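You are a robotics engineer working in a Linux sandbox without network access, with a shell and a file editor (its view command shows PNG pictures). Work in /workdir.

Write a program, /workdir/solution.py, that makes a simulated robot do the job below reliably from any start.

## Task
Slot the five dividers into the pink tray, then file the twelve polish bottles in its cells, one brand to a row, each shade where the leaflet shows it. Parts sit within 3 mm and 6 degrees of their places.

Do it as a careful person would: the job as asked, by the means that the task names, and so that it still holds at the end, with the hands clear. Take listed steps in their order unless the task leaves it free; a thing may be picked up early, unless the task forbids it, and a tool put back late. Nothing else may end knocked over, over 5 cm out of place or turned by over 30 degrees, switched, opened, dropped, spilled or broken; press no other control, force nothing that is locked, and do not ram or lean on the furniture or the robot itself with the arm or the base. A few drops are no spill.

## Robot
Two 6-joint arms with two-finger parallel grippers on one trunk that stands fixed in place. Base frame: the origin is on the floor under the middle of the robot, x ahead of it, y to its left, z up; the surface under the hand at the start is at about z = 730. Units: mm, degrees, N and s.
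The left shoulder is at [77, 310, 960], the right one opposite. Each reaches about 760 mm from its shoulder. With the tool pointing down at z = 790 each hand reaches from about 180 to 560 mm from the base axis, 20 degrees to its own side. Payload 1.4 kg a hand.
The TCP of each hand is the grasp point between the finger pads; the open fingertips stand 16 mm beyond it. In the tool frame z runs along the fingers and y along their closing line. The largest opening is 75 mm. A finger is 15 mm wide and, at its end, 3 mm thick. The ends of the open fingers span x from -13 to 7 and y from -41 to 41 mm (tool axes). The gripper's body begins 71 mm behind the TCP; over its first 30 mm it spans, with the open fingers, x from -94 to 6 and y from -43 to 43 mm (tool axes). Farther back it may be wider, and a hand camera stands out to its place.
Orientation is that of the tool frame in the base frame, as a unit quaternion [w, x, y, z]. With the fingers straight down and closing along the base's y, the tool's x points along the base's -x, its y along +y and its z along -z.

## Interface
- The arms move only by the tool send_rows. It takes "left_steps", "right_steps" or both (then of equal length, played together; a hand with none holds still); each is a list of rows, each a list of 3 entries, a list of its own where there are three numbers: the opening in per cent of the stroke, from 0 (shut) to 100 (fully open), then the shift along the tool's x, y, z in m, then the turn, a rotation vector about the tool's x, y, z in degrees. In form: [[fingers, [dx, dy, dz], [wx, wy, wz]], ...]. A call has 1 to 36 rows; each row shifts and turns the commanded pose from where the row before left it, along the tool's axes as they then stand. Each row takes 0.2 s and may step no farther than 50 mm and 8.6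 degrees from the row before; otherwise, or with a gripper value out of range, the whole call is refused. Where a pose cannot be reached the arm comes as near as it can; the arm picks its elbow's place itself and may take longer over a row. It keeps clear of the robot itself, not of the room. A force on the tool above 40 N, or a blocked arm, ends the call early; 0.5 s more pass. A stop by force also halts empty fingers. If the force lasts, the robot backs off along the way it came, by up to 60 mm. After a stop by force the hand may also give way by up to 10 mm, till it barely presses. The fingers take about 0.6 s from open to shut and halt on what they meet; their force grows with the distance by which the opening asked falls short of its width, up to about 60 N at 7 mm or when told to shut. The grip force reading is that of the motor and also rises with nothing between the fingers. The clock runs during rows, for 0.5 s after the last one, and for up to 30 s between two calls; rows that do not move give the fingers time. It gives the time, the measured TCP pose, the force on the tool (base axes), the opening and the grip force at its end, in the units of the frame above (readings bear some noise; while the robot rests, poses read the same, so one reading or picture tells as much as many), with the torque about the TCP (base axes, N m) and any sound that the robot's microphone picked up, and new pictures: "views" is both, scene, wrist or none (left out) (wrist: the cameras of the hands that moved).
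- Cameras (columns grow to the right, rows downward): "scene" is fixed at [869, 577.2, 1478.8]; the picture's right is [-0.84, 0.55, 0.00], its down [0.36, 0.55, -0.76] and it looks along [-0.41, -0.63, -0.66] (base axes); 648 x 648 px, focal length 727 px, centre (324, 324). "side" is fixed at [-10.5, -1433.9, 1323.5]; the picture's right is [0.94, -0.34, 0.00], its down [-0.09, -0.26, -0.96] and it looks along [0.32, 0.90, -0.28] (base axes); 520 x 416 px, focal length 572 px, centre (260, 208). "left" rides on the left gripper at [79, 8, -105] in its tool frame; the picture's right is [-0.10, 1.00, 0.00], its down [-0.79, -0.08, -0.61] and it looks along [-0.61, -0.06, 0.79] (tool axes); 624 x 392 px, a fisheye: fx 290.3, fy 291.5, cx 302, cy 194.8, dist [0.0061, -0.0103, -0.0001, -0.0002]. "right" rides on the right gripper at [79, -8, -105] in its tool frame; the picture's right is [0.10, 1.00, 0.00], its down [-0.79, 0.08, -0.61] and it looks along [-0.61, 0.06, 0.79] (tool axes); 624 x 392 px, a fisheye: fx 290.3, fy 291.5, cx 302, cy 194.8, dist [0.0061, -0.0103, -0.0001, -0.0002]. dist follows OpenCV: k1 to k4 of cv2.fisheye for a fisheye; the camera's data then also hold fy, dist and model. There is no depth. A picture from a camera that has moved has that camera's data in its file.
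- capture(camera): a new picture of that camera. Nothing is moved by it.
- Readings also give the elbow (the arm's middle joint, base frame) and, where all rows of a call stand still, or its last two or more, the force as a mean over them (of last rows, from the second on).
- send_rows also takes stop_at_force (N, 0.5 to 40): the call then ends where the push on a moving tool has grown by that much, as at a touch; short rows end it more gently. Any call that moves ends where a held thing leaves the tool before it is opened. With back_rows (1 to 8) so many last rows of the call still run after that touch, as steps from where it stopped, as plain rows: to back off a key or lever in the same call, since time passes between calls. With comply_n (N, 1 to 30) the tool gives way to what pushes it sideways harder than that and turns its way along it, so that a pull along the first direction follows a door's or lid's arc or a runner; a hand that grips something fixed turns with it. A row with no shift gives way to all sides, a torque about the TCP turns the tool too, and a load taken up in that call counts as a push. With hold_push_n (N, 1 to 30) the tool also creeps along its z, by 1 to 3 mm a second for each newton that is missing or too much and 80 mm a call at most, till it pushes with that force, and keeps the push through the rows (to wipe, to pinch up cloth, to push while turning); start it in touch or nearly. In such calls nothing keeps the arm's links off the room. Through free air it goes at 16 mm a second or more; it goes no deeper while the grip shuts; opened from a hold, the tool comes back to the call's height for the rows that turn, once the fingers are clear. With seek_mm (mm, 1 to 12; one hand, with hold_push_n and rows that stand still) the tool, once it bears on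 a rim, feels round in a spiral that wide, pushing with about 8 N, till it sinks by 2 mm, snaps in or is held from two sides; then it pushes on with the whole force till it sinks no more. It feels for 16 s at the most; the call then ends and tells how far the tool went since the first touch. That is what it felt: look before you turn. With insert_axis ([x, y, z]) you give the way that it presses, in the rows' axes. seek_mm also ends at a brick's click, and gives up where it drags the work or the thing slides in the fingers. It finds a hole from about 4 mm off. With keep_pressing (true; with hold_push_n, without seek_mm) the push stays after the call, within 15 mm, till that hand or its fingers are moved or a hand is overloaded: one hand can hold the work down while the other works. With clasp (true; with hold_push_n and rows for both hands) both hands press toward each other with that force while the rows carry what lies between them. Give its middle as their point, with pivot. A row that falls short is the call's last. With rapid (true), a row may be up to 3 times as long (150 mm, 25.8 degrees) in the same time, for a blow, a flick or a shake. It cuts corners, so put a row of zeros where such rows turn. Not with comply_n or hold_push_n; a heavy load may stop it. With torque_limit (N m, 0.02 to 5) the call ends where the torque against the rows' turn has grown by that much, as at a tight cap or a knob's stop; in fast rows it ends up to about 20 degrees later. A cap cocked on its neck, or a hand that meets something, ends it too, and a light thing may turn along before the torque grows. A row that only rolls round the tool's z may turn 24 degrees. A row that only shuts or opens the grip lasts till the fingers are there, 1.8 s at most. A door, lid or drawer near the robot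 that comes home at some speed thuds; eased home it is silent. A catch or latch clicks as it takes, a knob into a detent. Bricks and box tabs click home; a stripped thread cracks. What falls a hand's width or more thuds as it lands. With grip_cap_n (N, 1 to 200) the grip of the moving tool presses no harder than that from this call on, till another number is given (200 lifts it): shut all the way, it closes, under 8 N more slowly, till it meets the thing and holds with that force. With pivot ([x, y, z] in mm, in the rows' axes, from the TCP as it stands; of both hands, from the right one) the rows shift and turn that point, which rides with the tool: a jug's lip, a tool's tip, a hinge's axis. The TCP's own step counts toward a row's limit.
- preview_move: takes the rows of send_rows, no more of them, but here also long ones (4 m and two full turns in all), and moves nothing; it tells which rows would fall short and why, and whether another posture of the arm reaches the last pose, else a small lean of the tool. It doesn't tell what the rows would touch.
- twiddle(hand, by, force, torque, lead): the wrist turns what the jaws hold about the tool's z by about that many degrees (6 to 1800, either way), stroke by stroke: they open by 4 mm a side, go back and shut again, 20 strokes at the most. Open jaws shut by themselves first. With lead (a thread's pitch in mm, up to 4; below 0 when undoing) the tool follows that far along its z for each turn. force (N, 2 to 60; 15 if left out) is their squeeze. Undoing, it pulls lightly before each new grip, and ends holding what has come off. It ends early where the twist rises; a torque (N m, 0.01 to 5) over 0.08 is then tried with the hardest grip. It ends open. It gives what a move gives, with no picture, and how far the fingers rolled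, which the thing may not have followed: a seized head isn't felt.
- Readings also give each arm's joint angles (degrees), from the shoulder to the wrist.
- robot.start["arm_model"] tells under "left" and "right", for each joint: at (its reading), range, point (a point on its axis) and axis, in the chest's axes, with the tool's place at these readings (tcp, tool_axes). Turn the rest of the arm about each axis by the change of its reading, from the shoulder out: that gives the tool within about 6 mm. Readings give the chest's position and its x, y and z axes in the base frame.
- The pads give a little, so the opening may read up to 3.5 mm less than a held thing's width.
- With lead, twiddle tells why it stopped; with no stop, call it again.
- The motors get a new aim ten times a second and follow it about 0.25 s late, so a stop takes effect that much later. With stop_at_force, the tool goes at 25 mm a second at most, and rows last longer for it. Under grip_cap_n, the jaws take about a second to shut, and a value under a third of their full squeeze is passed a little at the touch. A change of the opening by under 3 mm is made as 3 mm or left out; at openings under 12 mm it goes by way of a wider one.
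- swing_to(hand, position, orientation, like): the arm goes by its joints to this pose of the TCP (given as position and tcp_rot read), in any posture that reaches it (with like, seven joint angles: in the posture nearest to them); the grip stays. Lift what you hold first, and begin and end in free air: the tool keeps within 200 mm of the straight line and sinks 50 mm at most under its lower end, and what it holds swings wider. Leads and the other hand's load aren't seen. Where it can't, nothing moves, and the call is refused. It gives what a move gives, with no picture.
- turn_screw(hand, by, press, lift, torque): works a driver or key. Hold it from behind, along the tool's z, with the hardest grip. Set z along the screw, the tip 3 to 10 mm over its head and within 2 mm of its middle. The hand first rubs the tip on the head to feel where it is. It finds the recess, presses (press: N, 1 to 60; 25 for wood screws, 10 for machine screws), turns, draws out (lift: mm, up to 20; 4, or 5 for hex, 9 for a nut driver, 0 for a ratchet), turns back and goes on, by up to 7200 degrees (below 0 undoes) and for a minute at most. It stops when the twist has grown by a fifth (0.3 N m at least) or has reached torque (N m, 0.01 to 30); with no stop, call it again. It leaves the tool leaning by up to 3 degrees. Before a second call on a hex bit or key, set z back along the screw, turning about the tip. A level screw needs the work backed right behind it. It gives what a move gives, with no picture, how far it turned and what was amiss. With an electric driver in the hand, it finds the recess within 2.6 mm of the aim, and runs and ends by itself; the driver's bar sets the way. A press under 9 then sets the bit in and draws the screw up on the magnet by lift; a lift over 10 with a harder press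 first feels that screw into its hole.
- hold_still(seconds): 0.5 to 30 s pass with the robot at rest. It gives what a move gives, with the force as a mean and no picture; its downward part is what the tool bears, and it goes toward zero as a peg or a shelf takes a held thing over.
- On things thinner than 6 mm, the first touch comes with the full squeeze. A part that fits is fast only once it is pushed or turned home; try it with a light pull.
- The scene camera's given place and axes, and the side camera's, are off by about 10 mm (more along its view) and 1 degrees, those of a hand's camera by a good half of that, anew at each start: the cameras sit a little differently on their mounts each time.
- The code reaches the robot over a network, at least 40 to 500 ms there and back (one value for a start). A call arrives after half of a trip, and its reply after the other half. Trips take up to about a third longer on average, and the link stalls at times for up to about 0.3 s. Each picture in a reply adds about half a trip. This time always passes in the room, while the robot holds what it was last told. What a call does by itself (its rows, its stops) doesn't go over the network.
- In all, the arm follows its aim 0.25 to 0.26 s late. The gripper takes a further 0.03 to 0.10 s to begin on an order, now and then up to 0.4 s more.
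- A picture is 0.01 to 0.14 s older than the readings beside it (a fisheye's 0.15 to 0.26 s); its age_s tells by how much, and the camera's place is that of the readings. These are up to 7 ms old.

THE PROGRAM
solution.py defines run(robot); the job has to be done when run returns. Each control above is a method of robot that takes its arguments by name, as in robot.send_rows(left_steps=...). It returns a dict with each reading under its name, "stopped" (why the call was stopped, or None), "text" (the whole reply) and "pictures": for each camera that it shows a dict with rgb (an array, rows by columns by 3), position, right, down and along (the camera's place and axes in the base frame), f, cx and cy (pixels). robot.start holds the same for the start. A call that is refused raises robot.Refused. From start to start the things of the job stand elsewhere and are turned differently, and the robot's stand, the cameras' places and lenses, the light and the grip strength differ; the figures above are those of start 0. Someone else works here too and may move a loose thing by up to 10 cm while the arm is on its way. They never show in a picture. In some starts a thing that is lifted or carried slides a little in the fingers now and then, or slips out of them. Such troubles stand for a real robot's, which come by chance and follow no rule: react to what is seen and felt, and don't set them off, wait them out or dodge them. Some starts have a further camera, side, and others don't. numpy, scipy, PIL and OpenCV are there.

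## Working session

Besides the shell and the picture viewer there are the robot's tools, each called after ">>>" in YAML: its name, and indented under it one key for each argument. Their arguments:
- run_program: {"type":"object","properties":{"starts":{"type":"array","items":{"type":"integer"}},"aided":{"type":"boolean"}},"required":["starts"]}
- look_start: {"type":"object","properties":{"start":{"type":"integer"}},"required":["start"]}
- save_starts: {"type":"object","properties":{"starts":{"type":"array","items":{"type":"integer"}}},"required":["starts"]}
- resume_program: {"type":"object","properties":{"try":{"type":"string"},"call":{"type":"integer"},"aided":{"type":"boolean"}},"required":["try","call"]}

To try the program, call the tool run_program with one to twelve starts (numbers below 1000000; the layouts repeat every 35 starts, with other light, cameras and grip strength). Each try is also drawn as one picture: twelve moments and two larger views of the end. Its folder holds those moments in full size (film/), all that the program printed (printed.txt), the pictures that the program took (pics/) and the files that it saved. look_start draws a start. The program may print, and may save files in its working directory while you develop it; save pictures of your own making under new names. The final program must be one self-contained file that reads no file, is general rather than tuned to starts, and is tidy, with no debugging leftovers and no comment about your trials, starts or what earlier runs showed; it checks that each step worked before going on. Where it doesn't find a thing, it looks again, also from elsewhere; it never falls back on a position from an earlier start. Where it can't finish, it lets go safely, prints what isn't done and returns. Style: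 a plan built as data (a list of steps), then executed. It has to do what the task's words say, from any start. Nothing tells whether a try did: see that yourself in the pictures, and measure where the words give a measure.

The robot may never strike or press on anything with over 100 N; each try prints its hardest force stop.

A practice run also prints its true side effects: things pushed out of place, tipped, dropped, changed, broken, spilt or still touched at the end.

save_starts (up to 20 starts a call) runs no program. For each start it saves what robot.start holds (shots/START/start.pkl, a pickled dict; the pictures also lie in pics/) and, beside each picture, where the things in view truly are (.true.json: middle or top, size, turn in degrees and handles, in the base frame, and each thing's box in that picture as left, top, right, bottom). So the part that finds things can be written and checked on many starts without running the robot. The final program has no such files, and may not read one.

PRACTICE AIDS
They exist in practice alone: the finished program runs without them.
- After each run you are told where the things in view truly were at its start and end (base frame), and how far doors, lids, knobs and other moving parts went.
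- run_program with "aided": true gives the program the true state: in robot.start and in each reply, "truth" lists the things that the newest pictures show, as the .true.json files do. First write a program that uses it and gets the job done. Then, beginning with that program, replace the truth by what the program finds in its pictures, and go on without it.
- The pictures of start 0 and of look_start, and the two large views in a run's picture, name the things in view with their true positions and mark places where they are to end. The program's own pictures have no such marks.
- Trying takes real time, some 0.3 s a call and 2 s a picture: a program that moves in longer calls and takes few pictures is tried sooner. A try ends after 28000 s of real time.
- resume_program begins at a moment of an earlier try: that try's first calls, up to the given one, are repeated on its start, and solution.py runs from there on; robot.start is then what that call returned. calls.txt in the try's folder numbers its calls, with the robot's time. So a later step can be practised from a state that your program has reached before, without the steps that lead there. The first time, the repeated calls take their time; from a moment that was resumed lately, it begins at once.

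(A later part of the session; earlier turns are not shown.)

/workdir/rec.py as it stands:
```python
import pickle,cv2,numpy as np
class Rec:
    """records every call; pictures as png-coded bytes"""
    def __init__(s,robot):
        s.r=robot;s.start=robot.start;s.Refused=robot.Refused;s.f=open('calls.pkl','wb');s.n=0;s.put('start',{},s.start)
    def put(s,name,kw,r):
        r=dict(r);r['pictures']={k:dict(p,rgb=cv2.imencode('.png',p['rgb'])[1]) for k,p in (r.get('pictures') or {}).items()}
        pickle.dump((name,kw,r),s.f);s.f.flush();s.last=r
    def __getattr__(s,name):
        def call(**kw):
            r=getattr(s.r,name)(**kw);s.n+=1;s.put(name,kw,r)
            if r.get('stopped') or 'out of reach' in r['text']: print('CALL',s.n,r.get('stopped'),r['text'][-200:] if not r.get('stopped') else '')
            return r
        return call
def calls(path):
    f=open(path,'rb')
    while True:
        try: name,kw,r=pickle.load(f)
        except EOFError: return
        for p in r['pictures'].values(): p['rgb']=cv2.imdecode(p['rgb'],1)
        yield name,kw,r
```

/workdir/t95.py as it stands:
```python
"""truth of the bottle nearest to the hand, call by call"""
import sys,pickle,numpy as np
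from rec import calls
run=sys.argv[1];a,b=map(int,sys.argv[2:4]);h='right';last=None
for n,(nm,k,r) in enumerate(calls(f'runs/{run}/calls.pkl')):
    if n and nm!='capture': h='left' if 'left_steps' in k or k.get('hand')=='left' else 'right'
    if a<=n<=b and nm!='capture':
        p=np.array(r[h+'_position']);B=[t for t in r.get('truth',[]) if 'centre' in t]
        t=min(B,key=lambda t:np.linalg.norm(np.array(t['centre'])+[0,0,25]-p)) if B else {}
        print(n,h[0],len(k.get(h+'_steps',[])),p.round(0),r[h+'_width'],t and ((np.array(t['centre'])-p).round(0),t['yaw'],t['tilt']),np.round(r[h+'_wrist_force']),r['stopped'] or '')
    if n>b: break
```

>>> run_program:
  starts: [365,368,372,374,378,381]
  aided: true

```text
start 365: the program ran to its end; ended at 1242 s after 520 calls; force stops 0; side effects: none; picture: runs/028_start365/film.png
truly, at the start (base frame, mm): long divider middle [270.0, 170.0, 749.0], turned -90.0 degrees; long divider middle [307.0, 170.0, 749.0], turned -90.0 degrees; short divider middle [257.0, 0.0, 749.0], turned -90.0 degrees; short divider middle [290.0, 0.0, 749.0], turned -90.0 degrees; short divider middle [323.0, 0.0, 749.0], turned -90.0 degrees; polish bottle middle [516.0, -143.0, 776.0], turned 120.0 degrees; polish bottle middle [543.0, 241.0, 776.0], turned -91.0 degrees; polish bottle middle [433.0, -101.0, 776.0], turned 178.0 degrees; polish bottle middle [426.0, 350.0, 776.0], turned 174.0 degrees; polish bottle middle [420.0, 248.0, 778.0], turned 131.0 degrees; polish bottle middle [375.0, -244.0, 772.0], turned -179.0 degrees; polish bottle middle [544.0, 341.0, 778.0], turned -143.0 degrees; polish bottle middle [378.0, -106.0, 778.0], turned 177.0 degrees; polish bottle middle [597.0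, -173.0, 766.0], turned 53.0 degrees; polish bottle middle [372.0, 305.0, 772.0], turned 171.0 degrees; polish bottle middle [510.0, -80.0, 772.0], turned -83.0 degrees
truly, at the end (base frame, mm): long divider middle [475.0, 87.0, 753.0], turned -90.0 degrees; long divider middle [435.0, 87.0, 753.0], turned -90.0 degrees; short divider middle [455.0, 45.0, 753.0], turned 0.0 degrees; short divider middle [455.0, 128.0, 753.0], turned 0.0 degrees; short divider middle [455.0, 87.0, 753.0], turned 0.0 degrees; polish bottle middle [496.0, 148.0, 780.0], turned 91.0 degrees; polish bottle middle [496.0, 106.0, 780.0], turned -91.0 degrees; polish bottle middle [495.0, 65.0, 780.0], turned 89.0 degrees; polish bottle middle [495.0, 25.0, 780.0], turned 89.0 degrees; polish bottle middle [455.0, 149.0, 782.0], turned 56.0 degrees; polish bottle middle [455.0, 106.0, 782.0], turned -45.0 degrees; polish bottle middle [456.0, 68.0, 782.0], turned -24.0 degrees; polish bottle middle [454.0, 26.0, 782.0], turned -137.0 degrees; polish bottle middle [414.0, 151.0, 776.0], turned 91.0 degrees; polish bottle middle [412.0, 108.0, 776.0], turned 91.0 degrees; polish bottle middle [414.0, 65.0, 776.0], turned -90.0 degrees
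All dividers and bottles are in their places.

start 368: the program ran to its end; ended at 805 s after 302 calls; force stops 0; side effects: none; picture: runs/028_start368/film.png
truly, at the start (base frame, mm): long divider middle [320.0, 220.0, 749.0], turned -90.0 degrees; long divider middle [357.0, 220.0, 749.0], turned -90.0 degrees; short divider middle [307.0, 50.0, 749.0], turned -90.0 degrees; short divider middle [340.0, 50.0, 749.0], turned -90.0 degrees; short divider middle [373.0, 50.0, 749.0], turned -90.0 degrees; polish bottle middle [490.0, -30.0, 776.0], turned -90.0 degrees; polish bottle middle [311.0, 365.0, 776.0], turned -16.0 degrees; polish bottle middle [567.0, -135.0, 776.0], turned 68.0 degrees; polish bottle middle [490.0, 375.0, 776.0], turned -76.0 degrees; polish bottle middle [404.0, 225.0, 778.0], turned 43.0 degrees; polish bottle middle [335.0, -124.0, 778.0], turned 121.0 degrees; polish bottle middle [546.0, 389.0, 778.0], turned -126.0 degrees; polish bottle middle [536.0, -205.0, 772.0], turned -54.0 degrees; polish bottle middle [569.0, -74.0, 772.0], turned 135.0 degrees; polish bottle middle [380.0, 396.0, 772.0], turned -178.0 degrees; polish bottle middle [655.0, -61.0, 766.0], turned 150.0 degrees
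truly, at the end (base frame, mm): long divider middle [525.0, 136.0, 753.0], turned -90.0 degrees; long divider middle [484.0, 137.0, 753.0], turned -90.0 degrees; short divider middle [505.0, 136.0, 753.0], turned -1.0 degrees; short divider middle [505.0, 177.0, 753.0], turned 0.0 degrees; short divider middle [505.0, 95.0, 753.0], turned 0.0 degrees; polish bottle middle [490.0, -30.0, 776.0], turned -90.0 degrees; polish bottle middle [311.0, 365.0, 776.0], turned -16.0 degrees; polish bottle middle [567.0, -135.0, 776.0], turned 68.0 degrees; polish bottle middle [490.0, 375.0, 776.0], turned -76.0 degrees; polish bottle middle [404.0, 225.0, 778.0], turned 43.0 degrees; polish bottle middle [335.0, -124.0, 778.0], turned 121.0 degrees; polish bottle middle [546.0, 389.0, 778.0], turned -126.0 degrees; polish bottle middle [536.0, -205.0, 772.0], turned -54.0 degrees; polish bottle middle [569.0, -74.0, 772.0], turned 135.0 degrees; polish bottle middle [380.0, 396.0, 772.0], turned -178.0 degrees; polish bottle middle [655.0, -61.0, 766.0], turned 150.0 degrees
CALL 162 stopped in row 5 (right hand): the held thing left the tool; the commanded pose is now the measured one 
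Trouble: the right arm stopped short: stopped in row 5 (right hand): the held thing left the tool; the commanded pose is now the measured one
Trouble: the black slipped out of the fingers
Trouble: the fingers did not get round the blue
Trouble: the fingers did not get round the blue
Trouble: the fingers did not get round the blue
Trouble: the fingers did not get round the blue
Trouble: the fingers did not get round the blue
Trouble: the fingers did not get round the blue
debug stop

start 372: the program ran to its end; ended at 1061 s after 463 calls; force stops 0; side effects: none; picture: runs/028_start372/film.png
truly, at the start (base frame, mm): long divider middle [270.0, 120.0, 749.0], turned -90.0 degrees; long divider middle [307.0, 120.0, 749.0], turned -90.0 degrees; short divider middle [257.0, -50.0, 749.0], turned -90.0 degrees; short divider middle [290.0, -50.0, 749.0], turned -90.0 degrees; short divider middle [323.0, -50.0, 749.0], turned -90.0 degrees; polish bottle middle [590.0, -129.0, 770.0], turned -91.0 degrees; polish bottle middle [464.0, 213.0, 776.0], turned -99.0 degrees; polish bottle middle [450.0, -182.0, 776.0], turned -137.0 degrees; polish bottle middle [416.0, 279.0, 776.0], turned 179.0 degrees; polish bottle middle [345.0, 141.0, 778.0], turned -59.0 degrees; polish bottle middle [376.0, -297.0, 772.0], turned -109.0 degrees; polish bottle middle [542.0, 301.0, 778.0], turned 29.0 degrees; polish bottle middle [520.0, -244.0, 778.0], turned -39.0 degrees; polish bottle middle [516.0, -167.0, 772.0], turned 15.0 degrees; polish bottle middle [345.0, 292.0, 772.0], turned 152.0 degrees; polish bottle middle [586.0, -191.0, 766.0], turned -10.0 degrees
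truly, at the end (base frame, mm): long divider middle [474.0, 38.0, 753.0], turned -89.0 degrees; long divider middle [433.0, 37.0, 753.0], turned -89.0 degrees; short divider middle [452.0, 78.0, 753.0], turned 1.0 degrees; short divider middle [453.0, 38.0, 753.0], turned 1.0 degrees; short divider middle [454.0, -4.0, 753.0], turned 1.0 degrees; polish bottle middle [495.0, 99.0, 780.0], turned -90.0 degrees; polish bottle middle [494.0, 58.0, 780.0], turned -89.0 degrees; polish bottle middle [494.0, 17.0, 780.0], turned -89.0 degrees; polish bottle middle [495.0, -23.0, 780.0], turned 91.0 degrees; polish bottle middle [453.0, 99.0, 782.0], turned 169.0 degrees; polish bottle middle [453.0, 59.0, 782.0], turned 40.0 degrees; polish bottle middle [452.0, 16.0, 782.0], turned -46.0 degrees; polish bottle middle [455.0, -22.0, 782.0], turned -53.0 degrees; polish bottle middle [412.0, 99.0, 776.0], turned 91.0 degrees; polish bottle middle [412.0, 58.0, 776.0], turned 180.0 degrees; polish bottle middle [411.0, 16.0, 776.0], turned 0.0 degrees
All dividers and bottles are in their places.

start 374: the program ran to its end; ended at 1309 s after 598 calls; force stops 0; side effects: none; picture: runs/028_start374/film.png
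truly, at the start (base frame, mm): long divider middle [320.0, 120.0, 749.0], turned -90.0 degrees; long divider middle [357.0, 120.0, 749.0], turned -90.0 degrees; short divider middle [307.0, -50.0, 749.0], turned -90.0 degrees; short divider middle [340.0, -50.0, 749.0], turned -90.0 degrees; short divider middle [373.0, -50.0, 749.0], turned -90.0 degrees; polish bottle middle [498.0, -226.0, 776.0], turned 119.0 degrees; polish bottle middle [584.0, 176.0, 776.0], turned -50.0 degrees; polish bottle middle [644.0, -138.0, 770.0], turned -58.0 degrees; polish bottle middle [497.0, 314.0, 776.0], turned 113.0 degrees; polish bottle middle [456.0, 173.0, 778.0], turned 28.0 degrees; polish bottle middle [425.0, -250.0, 778.0], turned -48.0 degrees; polish bottle middle [594.0, 252.0, 778.0], turned -146.0 degrees; polish bottle middle [610.0, -314.0, 772.0], turned 69.0 degrees; polish bottle middle [577.0, -226.0, 772.0], turned -166.0 degrees; polish bottle middle [377.0, 264.0, 772.0], turned 48.0 degrees; polish bottle middle [589.0, -129.0, 772.0], turned 100.0 degrees
truly, at the end (base frame, mm): long divider middle [520.0, 39.0, 753.0], turned -89.0 degrees; long divider middle [479.0, 39.0, 753.0], turned -89.0 degrees; short divider middle [500.0, -2.0, 753.0], turned 1.0 degrees; short divider middle [498.0, 80.0, 753.0], turned 1.0 degrees; short divider middle [499.0, 39.0, 753.0], turned 1.0 degrees; polish bottle middle [539.0, 100.0, 780.0], turned 90.0 degrees; polish bottle middle [538.0, 60.0, 780.0], turned -89.0 degrees; polish bottle middle [539.0, 21.0, 780.0], turned -90.0 degrees; polish bottle middle [541.0, -22.0, 780.0], turned 93.0 degrees; polish bottle middle [498.0, 102.0, 782.0], turned 74.0 degrees; polish bottle middle [499.0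, 60.0, 782.0], turned 28.0 degrees; polish bottle middle [500.0, 18.0, 782.0], turned -145.0 degrees; polish bottle middle [502.0, -22.0, 782.0], turned 70.0 degrees; polish bottle middle [457.0, 99.0, 776.0], turned -88.0 degrees; polish bottle middle [457.0, 60.0, 776.0], turned 1.0 degrees; polish bottle middle [460.0, 19.0, 776.0], turned 89.0 degrees
Trouble: the short divider 1 would not go in
All dividers and bottles are in their places.

start 378: the program ran to its end; ended at 1057 s after 430 calls; force stops 0; side effects: none; picture: runs/028_start378/film.png
truly, at the start (base frame, mm): long divider middle [370.0, 20.0, 749.0], turned -90.0 degrees; long divider middle [407.0, 20.0, 749.0], turned -90.0 degrees; short divider middle [357.0, -150.0, 749.0], turned -90.0 degrees; short divider middle [390.0, -150.0, 749.0], turned -90.0 degrees; short divider middle [423.0, -150.0, 749.0], turned -90.0 degrees; polish bottle middle [582.0, -236.0, 776.0], turned 3.0 degrees; polish bottle middle [609.0, 123.0, 776.0], turned -28.0 degrees; polish bottle middle [540.0, -305.0, 776.0], turned -104.0 degrees; polish bottle middle [517.0, 192.0, 776.0], turned 8.0 degrees; polish bottle middle [444.0, -63.0, 778.0], turned -86.0 degrees; polish bottle middle [428.0, -353.0, 778.0], turned 107.0 degrees; polish bottle middle [610.0, 175.0, 778.0], turned -104.0 degrees; polish bottle middle [398.0, -254.0, 778.0], turned 163.0 degrees; polish bottle middle [705.0, -262.0, 766.0], turned -36.0 degrees; polish bottle middle [437.0, 148.0, 772.0], turned -126.0 degrees; polish bottle middle [645.0, -263.0, 772.0], turned -172.0 degrees
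truly, at the end (base frame, mm): long divider middle [531.0, -69.0, 753.0], turned -89.0 degrees; long divider middle [490.0, -70.0, 753.0], turned -89.0 degrees; short divider middle [510.0, -28.0, 753.0], turned -179.0 degrees; short divider middle [511.0, -69.0, 753.0], turned -179.0 degrees; short divider middle [511.0, -110.0, 753.0], turned -179.0 degrees; polish bottle middle [550.0, -8.0, 780.0], turned 90.0 degrees; polish bottle middle [551.0, -48.0, 780.0], turned -91.0 degrees; polish bottle middle [552.0, -90.0, 780.0], turned -89.0 degrees; polish bottle middle [551.0, -130.0, 780.0], turned 88.0 degrees; polish bottle middle [511.0, -7.0, 782.0], turned 170.0 degrees; polish bottle middle [511.0, -50.0, 782.0], turned 48.0 degrees; polish bottle middle [511.0, -90.0, 782.0], turned -88.0 degrees; polish bottle middle [512.0, -131.0, 782.0], turned -121.0 degrees; polish bottle middle [468.0, -8.0, 776.0], turned 1.0 degrees; polish bottle middle [469.0, -50.0, 776.0], turned -180.0 degrees; polish bottle middle [469.0, -90.0, 776.0], turned -178.0 degrees
All dividers and bottles are in their places.

start 381: the program ran to its end; ended at 549 s after 316 calls; force stops 0; side effects: file long0 is still touched; picture: runs/028_start381/film.png
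truly, at the start (base frame, mm): long divider middle [370.0, 120.0, 749.0], turned -90.0 degrees; long divider middle [407.0, 120.0, 749.0], turned -90.0 degrees; short divider middle [357.0, -50.0, 749.0], turned -90.0 degrees; short divider middle [390.0, -50.0, 749.0], turned -90.0 degrees; short divider middle [423.0, -50.0, 749.0], turned -90.0 degrees; polish bottle middle [540.0, -130.0, 776.0], turned -90.0 degrees; polish bottle middle [384.0, 315.0, 776.0], turned -152.0 degrees; polish bottle middle [614.0, -126.0, 776.0], turned -95.0 degrees; polish bottle middle [540.0, 275.0, 776.0], turned -76.0 degrees; polish bottle middle [490.0, 170.0, 778.0], turned 111.0 degrees; polish bottle middle [439.0, -245.0, 778.0], turned -124.0 degrees; polish bottle middle [610.0, 275.0, 778.0], turned -104.0 degrees; polish bottle middle [411.0, -142.0, 778.0], turned -124.0 degrees; polish bottle middle [713.0, -176.0, 766.0], turned -154.0 degrees; polish bottle middle [470.0, 275.0, 772.0], turned -83.0 degrees; polish bottle middle [592.0, -226.0, 772.0], turned 71.0 degrees
truly, at the end (base frame, mm): long divider middle [371.0, 115.0, 804.0], turned -94.0 degrees; long divider middle [407.0, 120.0, 749.0], turned -90.0 degrees; short divider middle [357.0, -50.0, 749.0], turned -90.0 degrees; short divider middle [390.0, -50.0, 749.0], turned -90.0 degrees; short divider middle [423.0, -50.0, 749.0], turned -90.0 degrees; polish bottle middle [540.0, -130.0, 776.0], turned -90.0 degrees; polish bottle middle [384.0, 315.0, 776.0], turned -152.0 degrees; polish bottle middle [614.0, -126.0, 776.0], turned -95.0 degrees; polish bottle middle [540.0, 275.0, 776.0], turned -76.0 degrees; polish bottle middle [490.0, 170.0, 778.0], turned 111.0 degrees; polish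 bottle middle [439.0, -245.0, 778.0], turned -124.0 degrees; polish bottle middle [610.0, 275.0, 778.0], turned -104.0 degrees; polish bottle middle [411.0, -142.0, 778.0], turned -124.0 degrees; polish bottle middle [713.0, -176.0, 766.0], turned -154.0 degrees; polish bottle middle [470.0, 275.0, 772.0], turned -83.0 degrees; polish bottle middle [592.0, -226.0, 772.0], turned 71.0 degrees
Trouble: the long divider 1 would not go in
Trouble: the long divider 1 would not go in
Trouble: the long divider 1 would not go in
Trouble: the long divider 1 would not go in
Trouble: the long divider 1 would not go in
Trouble: the long divider 1 would not go in
Trouble: the long divider 1 would not go in
Trouble: the long divider 1 would not go in
debug stop
```

```bash
cd /workdir && export OMP_NUM_THREADS=1 OPENBLAS_NUM_THREADS=1; python3 ev.py 028; python3 mv.py 028; ./lg 028_start381 26 75 | cut -c1-150; python3 t95.py 028_start381 28 50
```

```text
028_start365 5d 11b yaw 0: 0.3/1 1.3/-1 1.6/-1 1.0/-1 0.7 1.3 2.0 1.2 2.7/1 2.1/1 1.3/0
028_start368 5d 11b yaw -0: OUT OUT OUT OUT OUT OUT OUT OUT OUT OUT OUT
028_start372 5d 11b yaw 1: 2.0/-1 0.6/0 0.8/0 0.5/0 0.9 1.1 1.8 2.2 1.2/0 0.8/-1 1.6/-1
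028_start374 5d 11b yaw 1: 1.2/-1 1.8/0 2.4/-1 0.3/2 1.5 0.5 0.7 1.8 0.8/1 1.5/0 1.9/-2
028_start378 5d 11b yaw 1: 1.1/-1 0.2/-2 1.0/0 1.7/-3 1.6 1.5 0.3 0.4 0.7/0 0.6/-1 1.0/1
028_start381 6d 11b yaw -32: OUT OUT OUT OUT OUT OUT OUT OUT OUT OUT OUT
028_start365

028_start368

028_start372
  180..181 long di26.0 [435  37 753] d[-2  1  0] yaw+0 tilt+0 hand l 197
  249..250 short d26.0 [455  38 753] d[-2  0  0] yaw+1 tilt+0 hand r 121
028_start374
  243..244 long di26.0 [521  39 753] d[-2  0  0] yaw+0 tilt+0 hand l 160
028_start378
  132..133 short d26.0 [512 -28 754] d[-2  0 -1] yaw+0 tilt+0 hand r 83
028_start381

27 MOVE tray left 2.1 grip [-43.6 82.2 32.7] [0.3 0 -1] to [516.6 54.5 736] [0 0 1]
30 look left b0.45 t0.72 trim [0.6 1.4 -0.4 -0.1 -0.1 -0.2] tray [60.6 1.4 0]
31 take tray miss [-0.8 -0.5 -1.1 0.1 0 0.1] q [22.9 56 69.4 41.4 97.3 24.5]
32 width 2.5/2.5
36 look left b0.66 t0.79 trim [0.4 1.5 -0.3 -0.1 0 -0.3] tray [21.9 -0.1 0.9]
36 MOVE long divider 1 left 5.1 grip [25.8 0 27.2] [-0.4 0 -0.9] to [540.4 56.2 740] [0 0 1]
39 look left b0.66 t0.64 trim [-0.2 0.4 -0.2 0 -0.1 0] tray [21.2 -0.4 1.2]
39 recognise long divider 1 [-0.3 2.5 0 0 0 -0.1] 0.89 80
40 take long divider 1 miss [0.4 0.7 0.2 -0.1 0.5 -0.2] q [22.4 30.4 119.9 20.7 68.8 -63.1]
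41 width 1.6/2.0
44 look left b0.53 t0.85 trim [0.6 0.7 -0.2 0 0.2 0] tray [22.7 -0.3 0.7]
44 held [-1.8 0.1 0.8 0 0 0] 0.32 15 w 1.7
44 over [0.7 -1 -2.4 0.7 0 -1.4]
46 look left b0.53 t0.73 trim [0.3 -0.2 -0.1 0 0.1 -0.1] tray [22.7 -0.4 0.7]
46 held [-1 0.6 0.5 0.1 0 0.2] 0.21 14 w 1.5
46 down 1 [-1.4 -1.3 3 -1.4 -1.5 3.8] felt [-0.5 -1.6 3.5]
49 look left b0.53 t0.77 trim [0.3 -0.2 0.3 0 0 0] tray [22.8 -0.4 0.8]
49 held [-1 0.4 0.4 0.1 0 0.2] 0.25 14 w 1.5
49 down 1 [-0.1 0.1 0.8 -0.1 0.1 0.7] felt [0.1 0.3 0]
50 down 2 [-4.2 3.1 2.9 -4.2 1.7 0.7] felt [-4.2 2.4 1.8]
51 down 3 [-2.3 -0.8 14.8 -2.4 -1.1 10.3] felt [-2.4 -1 12.5]
53 look left b0.54 t0.87 trim [0.2 -0.3 -0.1 0 0.1 -0.1] tray [23.4 2.2 0.2]
53 held [-0.7 0.5 0.3 0.1 0 0.3] 0.32 15 w 1.5
55 look left b0.53 t0.77 trim [0.1 0.2 -0.4 0 0 0] tray [23.4 2.7 0.3]
55 held [-0.1 0.1 0 0 0 0] 0.16 15 w 1.5
55 down 1 [-0.2 -0.9 2.7 -0.2 -1.5 2.7] felt [-0.2 -1.3 3.2]
58 look left b0.55 t0.73 trim [0.1 0.2 0 0 0 0] tray [23.4 2.6 0.2]
58 held [-0.1 0 0 0 0 0.1] 0.16 15 w 1.5
58 down 1 [0.8 0.8 0.3 0.8 1.1 0.8] felt [0.7 1.1 0.2]
59 down 2 [-4 1.6 12.2 -4 1.4 10.3] felt [-4 1.5 11.2]
61 look left b0.53 t0.84 trim [0.3 0.1 -0.1 0.1 0.1 0] tray [23.4 2 0.2]
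61 held [-0.2 0 0.1 0 0 0.1] 0.42 14 w 1.5
63 look left b0.55 t0.77 trim [0.3 0.1 -0.1 0 0 0] tray [23.4 2.2 0.2]
63 held [0 -0.2 0 0 0 -0.1] 0.25 14 w 1.5
63 down 1 [1.1 0.2 0 1.1 0.6 0.9] felt [1.3 0.6 0.4]
64 down 2 [-3.5 3.1 1.3 -3.6 1.9 -0.4] felt [-3.5 2.5 0.5]
65 down 3 [-3.1 -1.7 14 -3.1 -1.8 9.3] felt [-3.1 -1.8 11.6]
67 look left b0.53 t0.87 trim [0.3 -0.3 -0.2 0 0.1 0] tray [23.2 4.9 0.3]
67 held [0.3 0 -0.1 0 0 -0.1] 0.36 15 w 1.5
69 look left b0.53 t0.79 trim [-0.1 -0.2 -0.1 0 0.1 0] tray [23.2 5.1 0.4]
69 held [-0.1 0.1 0 0 0 -0.1] 0.24 15 w 1.5
69 down 1 [-0.4 -1.8 6.8 -0.4 -1.5 7.2] felt [-0.2 -2 6.9]
72 look left b0.54 t0.75 trim [0.4 0 -0.2 0 0 -0.1] tray [23 4.7 0.1]
72 held [0 0 0 0 0 -0.1] 0.24 15 w 1.5
72 down 1 [1.1 0.4 -1 1.1 0.9 -0.6] felt [0.4 1.5 -0.6]
73 down 2 [-4.1 1 11.8 -4.2 1.3 9.8] felt [-4.1 1.2 10.8]
75 look left b0.54 t0.85 trim [0 -0.1 -0.1 0 0 0] tray [22.5 4.8 -0.1]
75 held [-0.1 -0.1 0 0 0 0] 0.44 15 w 1.5
75 MISHAP the long divider 1 would not go in
28 r 24 [ 265. -507.  981.] 75.0 (array([ 174.,  262., -203.]), -124.0, 0) [ 3. -2.  1.] 
29 l 24 [510. 112. 805.] 15.9 (array([-20.,  58., -27.]), 111.0, 0) [-6.  5. -1.] 
31 l 9 [512. 113. 770.] 15.9 (array([-22.,  57.,   8.]), 111.0, 0) [ 0. -1.  1.] 
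32 l 4 [512. 112. 770.] 2.5 (array([-22.,  58.,   8.]), 111.0, 0) [ 1. -1.  0.] 
33 l 16 [473. 110. 770.] 2.5 (array([-66.,  10., -21.]), -90.0, 0) [ 5. -2. -2.] 
34 l 4 [473. 111. 770.] 15.5 (array([-66.,   9., -21.]), -90.0, 0) [ 1.  0. -0.] 
35 l 7 [474. 113. 806.] 15.5 (array([ 16.,  57., -28.]), 111.0, 0) [-0.  0. -2.] 
37 l 9 [366. 160. 808.] 15.5 (array([  4., -40., -58.]), -90.0, 0) [ 6. -2. -2.] 
38 l 22 [369. 146. 798.] 15.5 (array([  1., -26., -48.]), -90.0, 0) [-2.  1.  0.] 
40 l 8 [371. 146. 761.] 15.5 (array([ -1., -26., -12.]), -90.0, 0) [-0.  0.  2.] 
41 l 4 [370. 146. 761.] 1.6 (array([  0., -26., -12.]), -90.0, 0) [-1. -1.  0.] 
42 l 7 [372. 146. 798.] 1.6 (array([  0., -26., -13.]), -90.0, 0) [ 0. -1. -2.] 
43 l 14 [534.  49. 826.] 1.7 (array([  4., -23., -17.]), -89.0, 2) [-8.  4. -1.] 
45 l 8 [537.  57. 802.] 1.5 (array([  2., -25., -20.]), -89.0, 4) [ 6. -4.  0.] 
47 l 5 [536.  56. 830.] 1.5 (array([  3., -24., -20.]), -89.0, 4) [-1.  0. -3.] 
48 l 9 [535.  58. 798.] 1.5 (array([  3., -25., -18.]), -89.0, 4) [-8.  2.  2.] 
50 l 7 [533.  61. 781.] 1.5 (array([  4., -23., -18.]), -90.0, 4) [-9.  3.  0.] 
```

```bash
cd /workdir && export OMP_NUM_THREADS=1 OPENBLAS_NUM_THREADS=1 && ./lg 028_start368 140 250 | cut -c1-150; grep found runs/028_start368/log.txt | tail -4; python3 t95.py 028_start368 156 166
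```

```text
140 take black miss [1.7 -0.9 0.5 0.2 0.3 -0.1] q [8.2 71.5 56 10.2 69.6 -21.8]
141 width 16.6/17.0
144 look left b0.70 t0.07 trim [0.2 0.6 0.2 0 0 0.1] tray [59.8 1.2 -0.8]
144 held [0.3 -0.6 0 0 0 0] 0.30 33 w 16.3
144 over [-0.1 -0.7 -3.5 0 -0.6 -3.5]
146 look left b0.69 t0.00 trim [0.2 0.5 0.1 0.1 0.1 0] tray [59.8 1.2 -0.8]
146 held [0 0 0 0 0 0] 0.00 0 w 16.3
146 down 1 [1.3 -0.6 -0.9 1.5 -0.5 -0.9] felt [0.9 -0.3 -0.3]
149 look left b0.70 t0.01 trim [-0.1 0.7 -0.1 0 0.1 0] tray [59.8 1.2 -0.8]
149 recognise black [-0.1 6 0.8 -0.5 0 0] 0.27 65
152 look left b0.67 t0.00 trim [0.1 -0.3 0 0.1 0 0.1] tray [59.8 1.2 -0.8]
154 look left b0.69 t0.39 trim [0.4 -0.4 0.3 0.2 0.2 -0.1] tray [60.4 1.3 -0.4]
156 look left b0.53 t0.81 trim [-0.1 0.1 0.1 0 0 0.1] tray [58.7 1.5 -0.3]
156 recognise black [2.9 -1.8 0 0 0 -1.2] 0.44 244
156 MOVE black right 3.2 grip [-7.8 0 64.5] [0.9 0 -0.5] to [326 223 736] [0 0 1]
159 look right b0.77 t0.79 trim [0.5 0.2 0.3 0.1 0.1 0.1] tray [60.8 2 -0.5]
159 recognise black [-0.5 2.5 0 0 0 0] 0.73 94
160 take black miss [0.6 -1.4 -0.3 0.4 0.1 -0.1] q [17.4 54.2 89.6 42.5 61.8 73.2]
161 width 16.6/17.0
162 MISHAP the right arm stopped short: stopped in row 5 (right hand): the held thing left the tool; the commanded pose is now the measured one
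164 MISHAP the black slipped out of the fingers
190 recognise blue [-0.4 -0.6 0 0 0 0] 0.75 259
190 recognise pink [0.3 0 0 0 0 0] 0.69 248
190 recognise grey [0.3 0 0 0 0 0] 0.62 182
190 recognise red [-0.4 0.3 0 0 0 0] 0.68 458
190 recognise green [-0.2 -0.4 0 0 0 0] 0.83 368
190 recognise purple [0.5 -0.5 0 0 0 0] 0.77 257
190 recognise white [0 0.2 0 0 0 0] 0.50 183
190 recognise orange [0.3 0.2 0 0 0 0] 0.80 338
190 recognise brown [0.3 -0.1 0 0 0 0] 0.72 335
190 recognise teal [0 -0.3 0 0 0 0] 0.72 188
190 recognise yellow [0 -0.1 0 0 0 0] 0.76 355
192 look left b0.67 t0.01 trim [0.3 -0.4 0.2 0.1 -0.1 0] tray [59.7 0.9 -0.6]
194 look left b0.68 t0.38 trim [0.3 -0.1 0.2 0.1 0.1 -0.1] tray [60.5 1.5 -0.4]
196 look left b0.55 t0.81 trim [0.2 0 0.1 0 0 0] tray [59.3 1.5 -0.3]
196 recognise black [-0.9 -0.9 0 0 0 1.1] 0.45 245
196 MOVE black right 3.3 grip [-6.9 0 65.8] [0.8 0 -0.6] to [352 -47 736] [0 0 1]
200 look right b0.40 t0.64 trim [0.7 0.1 0.1 0 0.1 0.2] tray [60.7 0.7 -0.3]
200 recognise black [2.4 -0.8 0 0 0 0] 0.73 69
201 take black miss [0.1 1.4 0.3 0.1 0.1 0.1] q [23.4 48.1 92.2 44.1 51.7 -101.1]
202 width 16.6/17.0
205 look right b0.79 t0.88 trim [0 -0.3 -0.2 0.1 0 0] tray [59.4 1.3 -0.3]
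205 held [-0.7 -0.1 -0.3 0 -0.1 0] 0.46 38 w 16.6
205 over [0 -3.1 -1.4 0.3 -3.1 -1.4]
207 look right b0.62 t0.87 trim [0.3 -0.3 0 0.1 0.1 -0.1] tray [60 1 -0.4]
207 held [0 0 0 0 0 0] 0.00 0 w 16.6
207 down 1 [0.6 -3.2 0.3 0.6 -2.9 0.3] felt [-0.2 -3 0.2]
210 look right b0.69 t0.84 trim [-0.2 -0.1 -0.3 0.1 -0.1 0.1] tray [59 1.3 -0.3]
210 recognise black [-1.3 0.6 -0.8 0.6 -0.3 0] 0.73 56
210 DONE is_standing black [169 29.9]
210 DONE is_standing brown [261.4 0.3]
210 DONE is_standing teal [253.3 0.3]
210 DONE is_standing yellow [291.8 0.3]
214 look left b0.76 t0.55 trim [0.3 -0.2 0.2 0.1 0.2 0] tray [59.9 -0.6 -0.4]
216 look left b0.51 t0.81 trim [0.5 0.2 -0.2 -0.1 0.1 0] tray [60.4 0.9 -0.4]
218 look left b0.67 t0.00 trim [-0.1 0.1 -0.1 0 -0.1 0] tray [60.4 0.9 -0.4]
218 recognise blue [0.3 0.4 0 0 0 0] 0.43 340
218 faces blue 14.0 weight 6.5 3
218 MOVE blue left 1.6 grip [-2.2 0.8 72.4] [0.4 -0.2 -0.9] to [531 87.1 740] [0 0 1]
221 look left b0.51 t0.76 trim [0.1 0 0.1 0 0.1 -0.1] tray [59.3 -0.3 -0.6]
221 recognise blue [-0.5 -0.3 0 0 0 0] 0.49 110
222 take blue miss [2.6 2.3 6.8 0.1 0.8 -0.3] q [-9.9 34.9 103.9 17.1 85.2 -15.2]
224 take blue miss [3.3 2.2 7.8 0.2 0.9 -0.3] q [-9.9 35.1 103.9 17 85.2 -15.2]
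226 take blue miss [3.4 1.6 7.8 0.2 0.7 -0.2] q [-9.9 34.9 104.3 16.6 85.1 -15.2]
227 MISHAP the fingers did not get round the blue
229 look left b0.73 t0.56 trim [-0.1 -0.1 0.4 0 0.1 0.1] tray [59.4 -0.8 -0.5]
231 look left b0.52 t0.80 trim [0.4 0 -0.2 0 0.1 0] tray [60.3 0.8 -0.4]
233 look left b0.67 t0.00 trim [-0.3 -0.2 0.3 0 0 0] tray [60.3 0.8 -0.4]
233 recognise blue [0.3 0.4 0 0 0 0] 0.42 339
233 faces blue 14.3 weight 12.1 3
233 MOVE blue left 2.3 grip [-1.4 2.5 72.1] [0.3 -0.5 -0.8] to [530.8 87 740] [0 0 1]
236 look left b0.62 t0.65 trim [-0.3 -0.1 0.3 0.1 0 0.1] tray [59.4 -0.3 -0.5]
236 recognise blue [-0.8 -0.6 0 0 0 0] 0.48 113
237 take blue miss [3.7 0.3 7.1 0.5 0.2 -0.5] q [-15.1 38.2 99 27.4 62.3 -57.2]
239 take blue miss [5.2 2 6.5 0.5 0.4 -0.4] q [-15.3 38.4 98.7 27.7 62.6 -57.5]
241 take blue miss [5 1.8 7 0.5 0.4 -0.3] q [-15.2 38.4 98.7 27.5 62.5 -57.5]
242 MISHAP the fingers did not get round the blue
244 look left b0.74 t0.59 trim [-0.3 0.1 0.3 0.1 0.1 0.1] tray [59.3 -0.9 -0.6]
246 look left b0.53 t0.82 trim [0.4 0.2 0 -0.1 0 0] tray [60.3 0.8 -0.4]
248 look left b0.67 t0.00 trim [-0.2 0.1 -0.1 0 0 0] tray [60.3 0.8 -0.4]
248 recognise blue [0.8 0.5 0 0 0 -14.2] 0.51 339
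248 faces blue 14.3 weight 13.9 3
248 MOVE blue left 2.7 grip [-2.7 -1 72.1] [0.5 0.2 -0.8] to [530.8 86.9 740] [0 0 1]
27 found brown (array([639.8, -47.8, 766. ]), array([-0., -0.,  1.]))
27 found teal (array([364.6, 409.4, 772. ]), array([-0., -0.,  1.]))
27 found yellow (array([553.8, -61. , 772. ]), array([-0., -0.,  1.]))
190 found black (array([380.7, -41.6, 749. ]), array([ 0.5, -0.9, -0. ]))
157 l 27 [266. 507. 981.] 74.8 (array([  45., -142., -205.]), -16.0, 0) [-0.  0. -2.] 
158 r 24 [406. -74. 792.] 30.2 (array([-71., -50., -14.]), 121.0, 0) [-3. -1.  1.] 
160 r 9 [400. -72. 754.] 30.2 (array([-65., -52.,  24.]), 121.0, 0) [-2. -1.  2.] 
161 r 4 [401. -72. 755.] 16.6 (array([-66., -52.,  23.]), 121.0, 0) [ 3.  0. -1.] 
162 r 7 [402. -74. 785.] 0.0 (array([-67., -50.,  -7.]), 121.0, 0) [ 0. -0. -1.] stopped in row 5 (right hand): the held thing left the tool; the commanded pose is now the measured one
163 r 6 [403. -74. 823.] 0.0 (array([-68., -50., -45.]), 121.0, 0) [-0.  0. -3.] 
164 r 0 [403. -74. 822.] 0.0 (array([-68., -50., -44.]), 121.0, 0) [1. 1. 1.] 
165 r 6 [403. -75. 880.] 0.0 (array([ -68.,  -49., -102.]), 121.0, 0) [ 0.  1. -2.] 
166 r 30 [357.  24. 921.] 75.0 (array([ 133.,  -54., -145.]), -90.0, 0) [ 2.  2. -1.] 
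```

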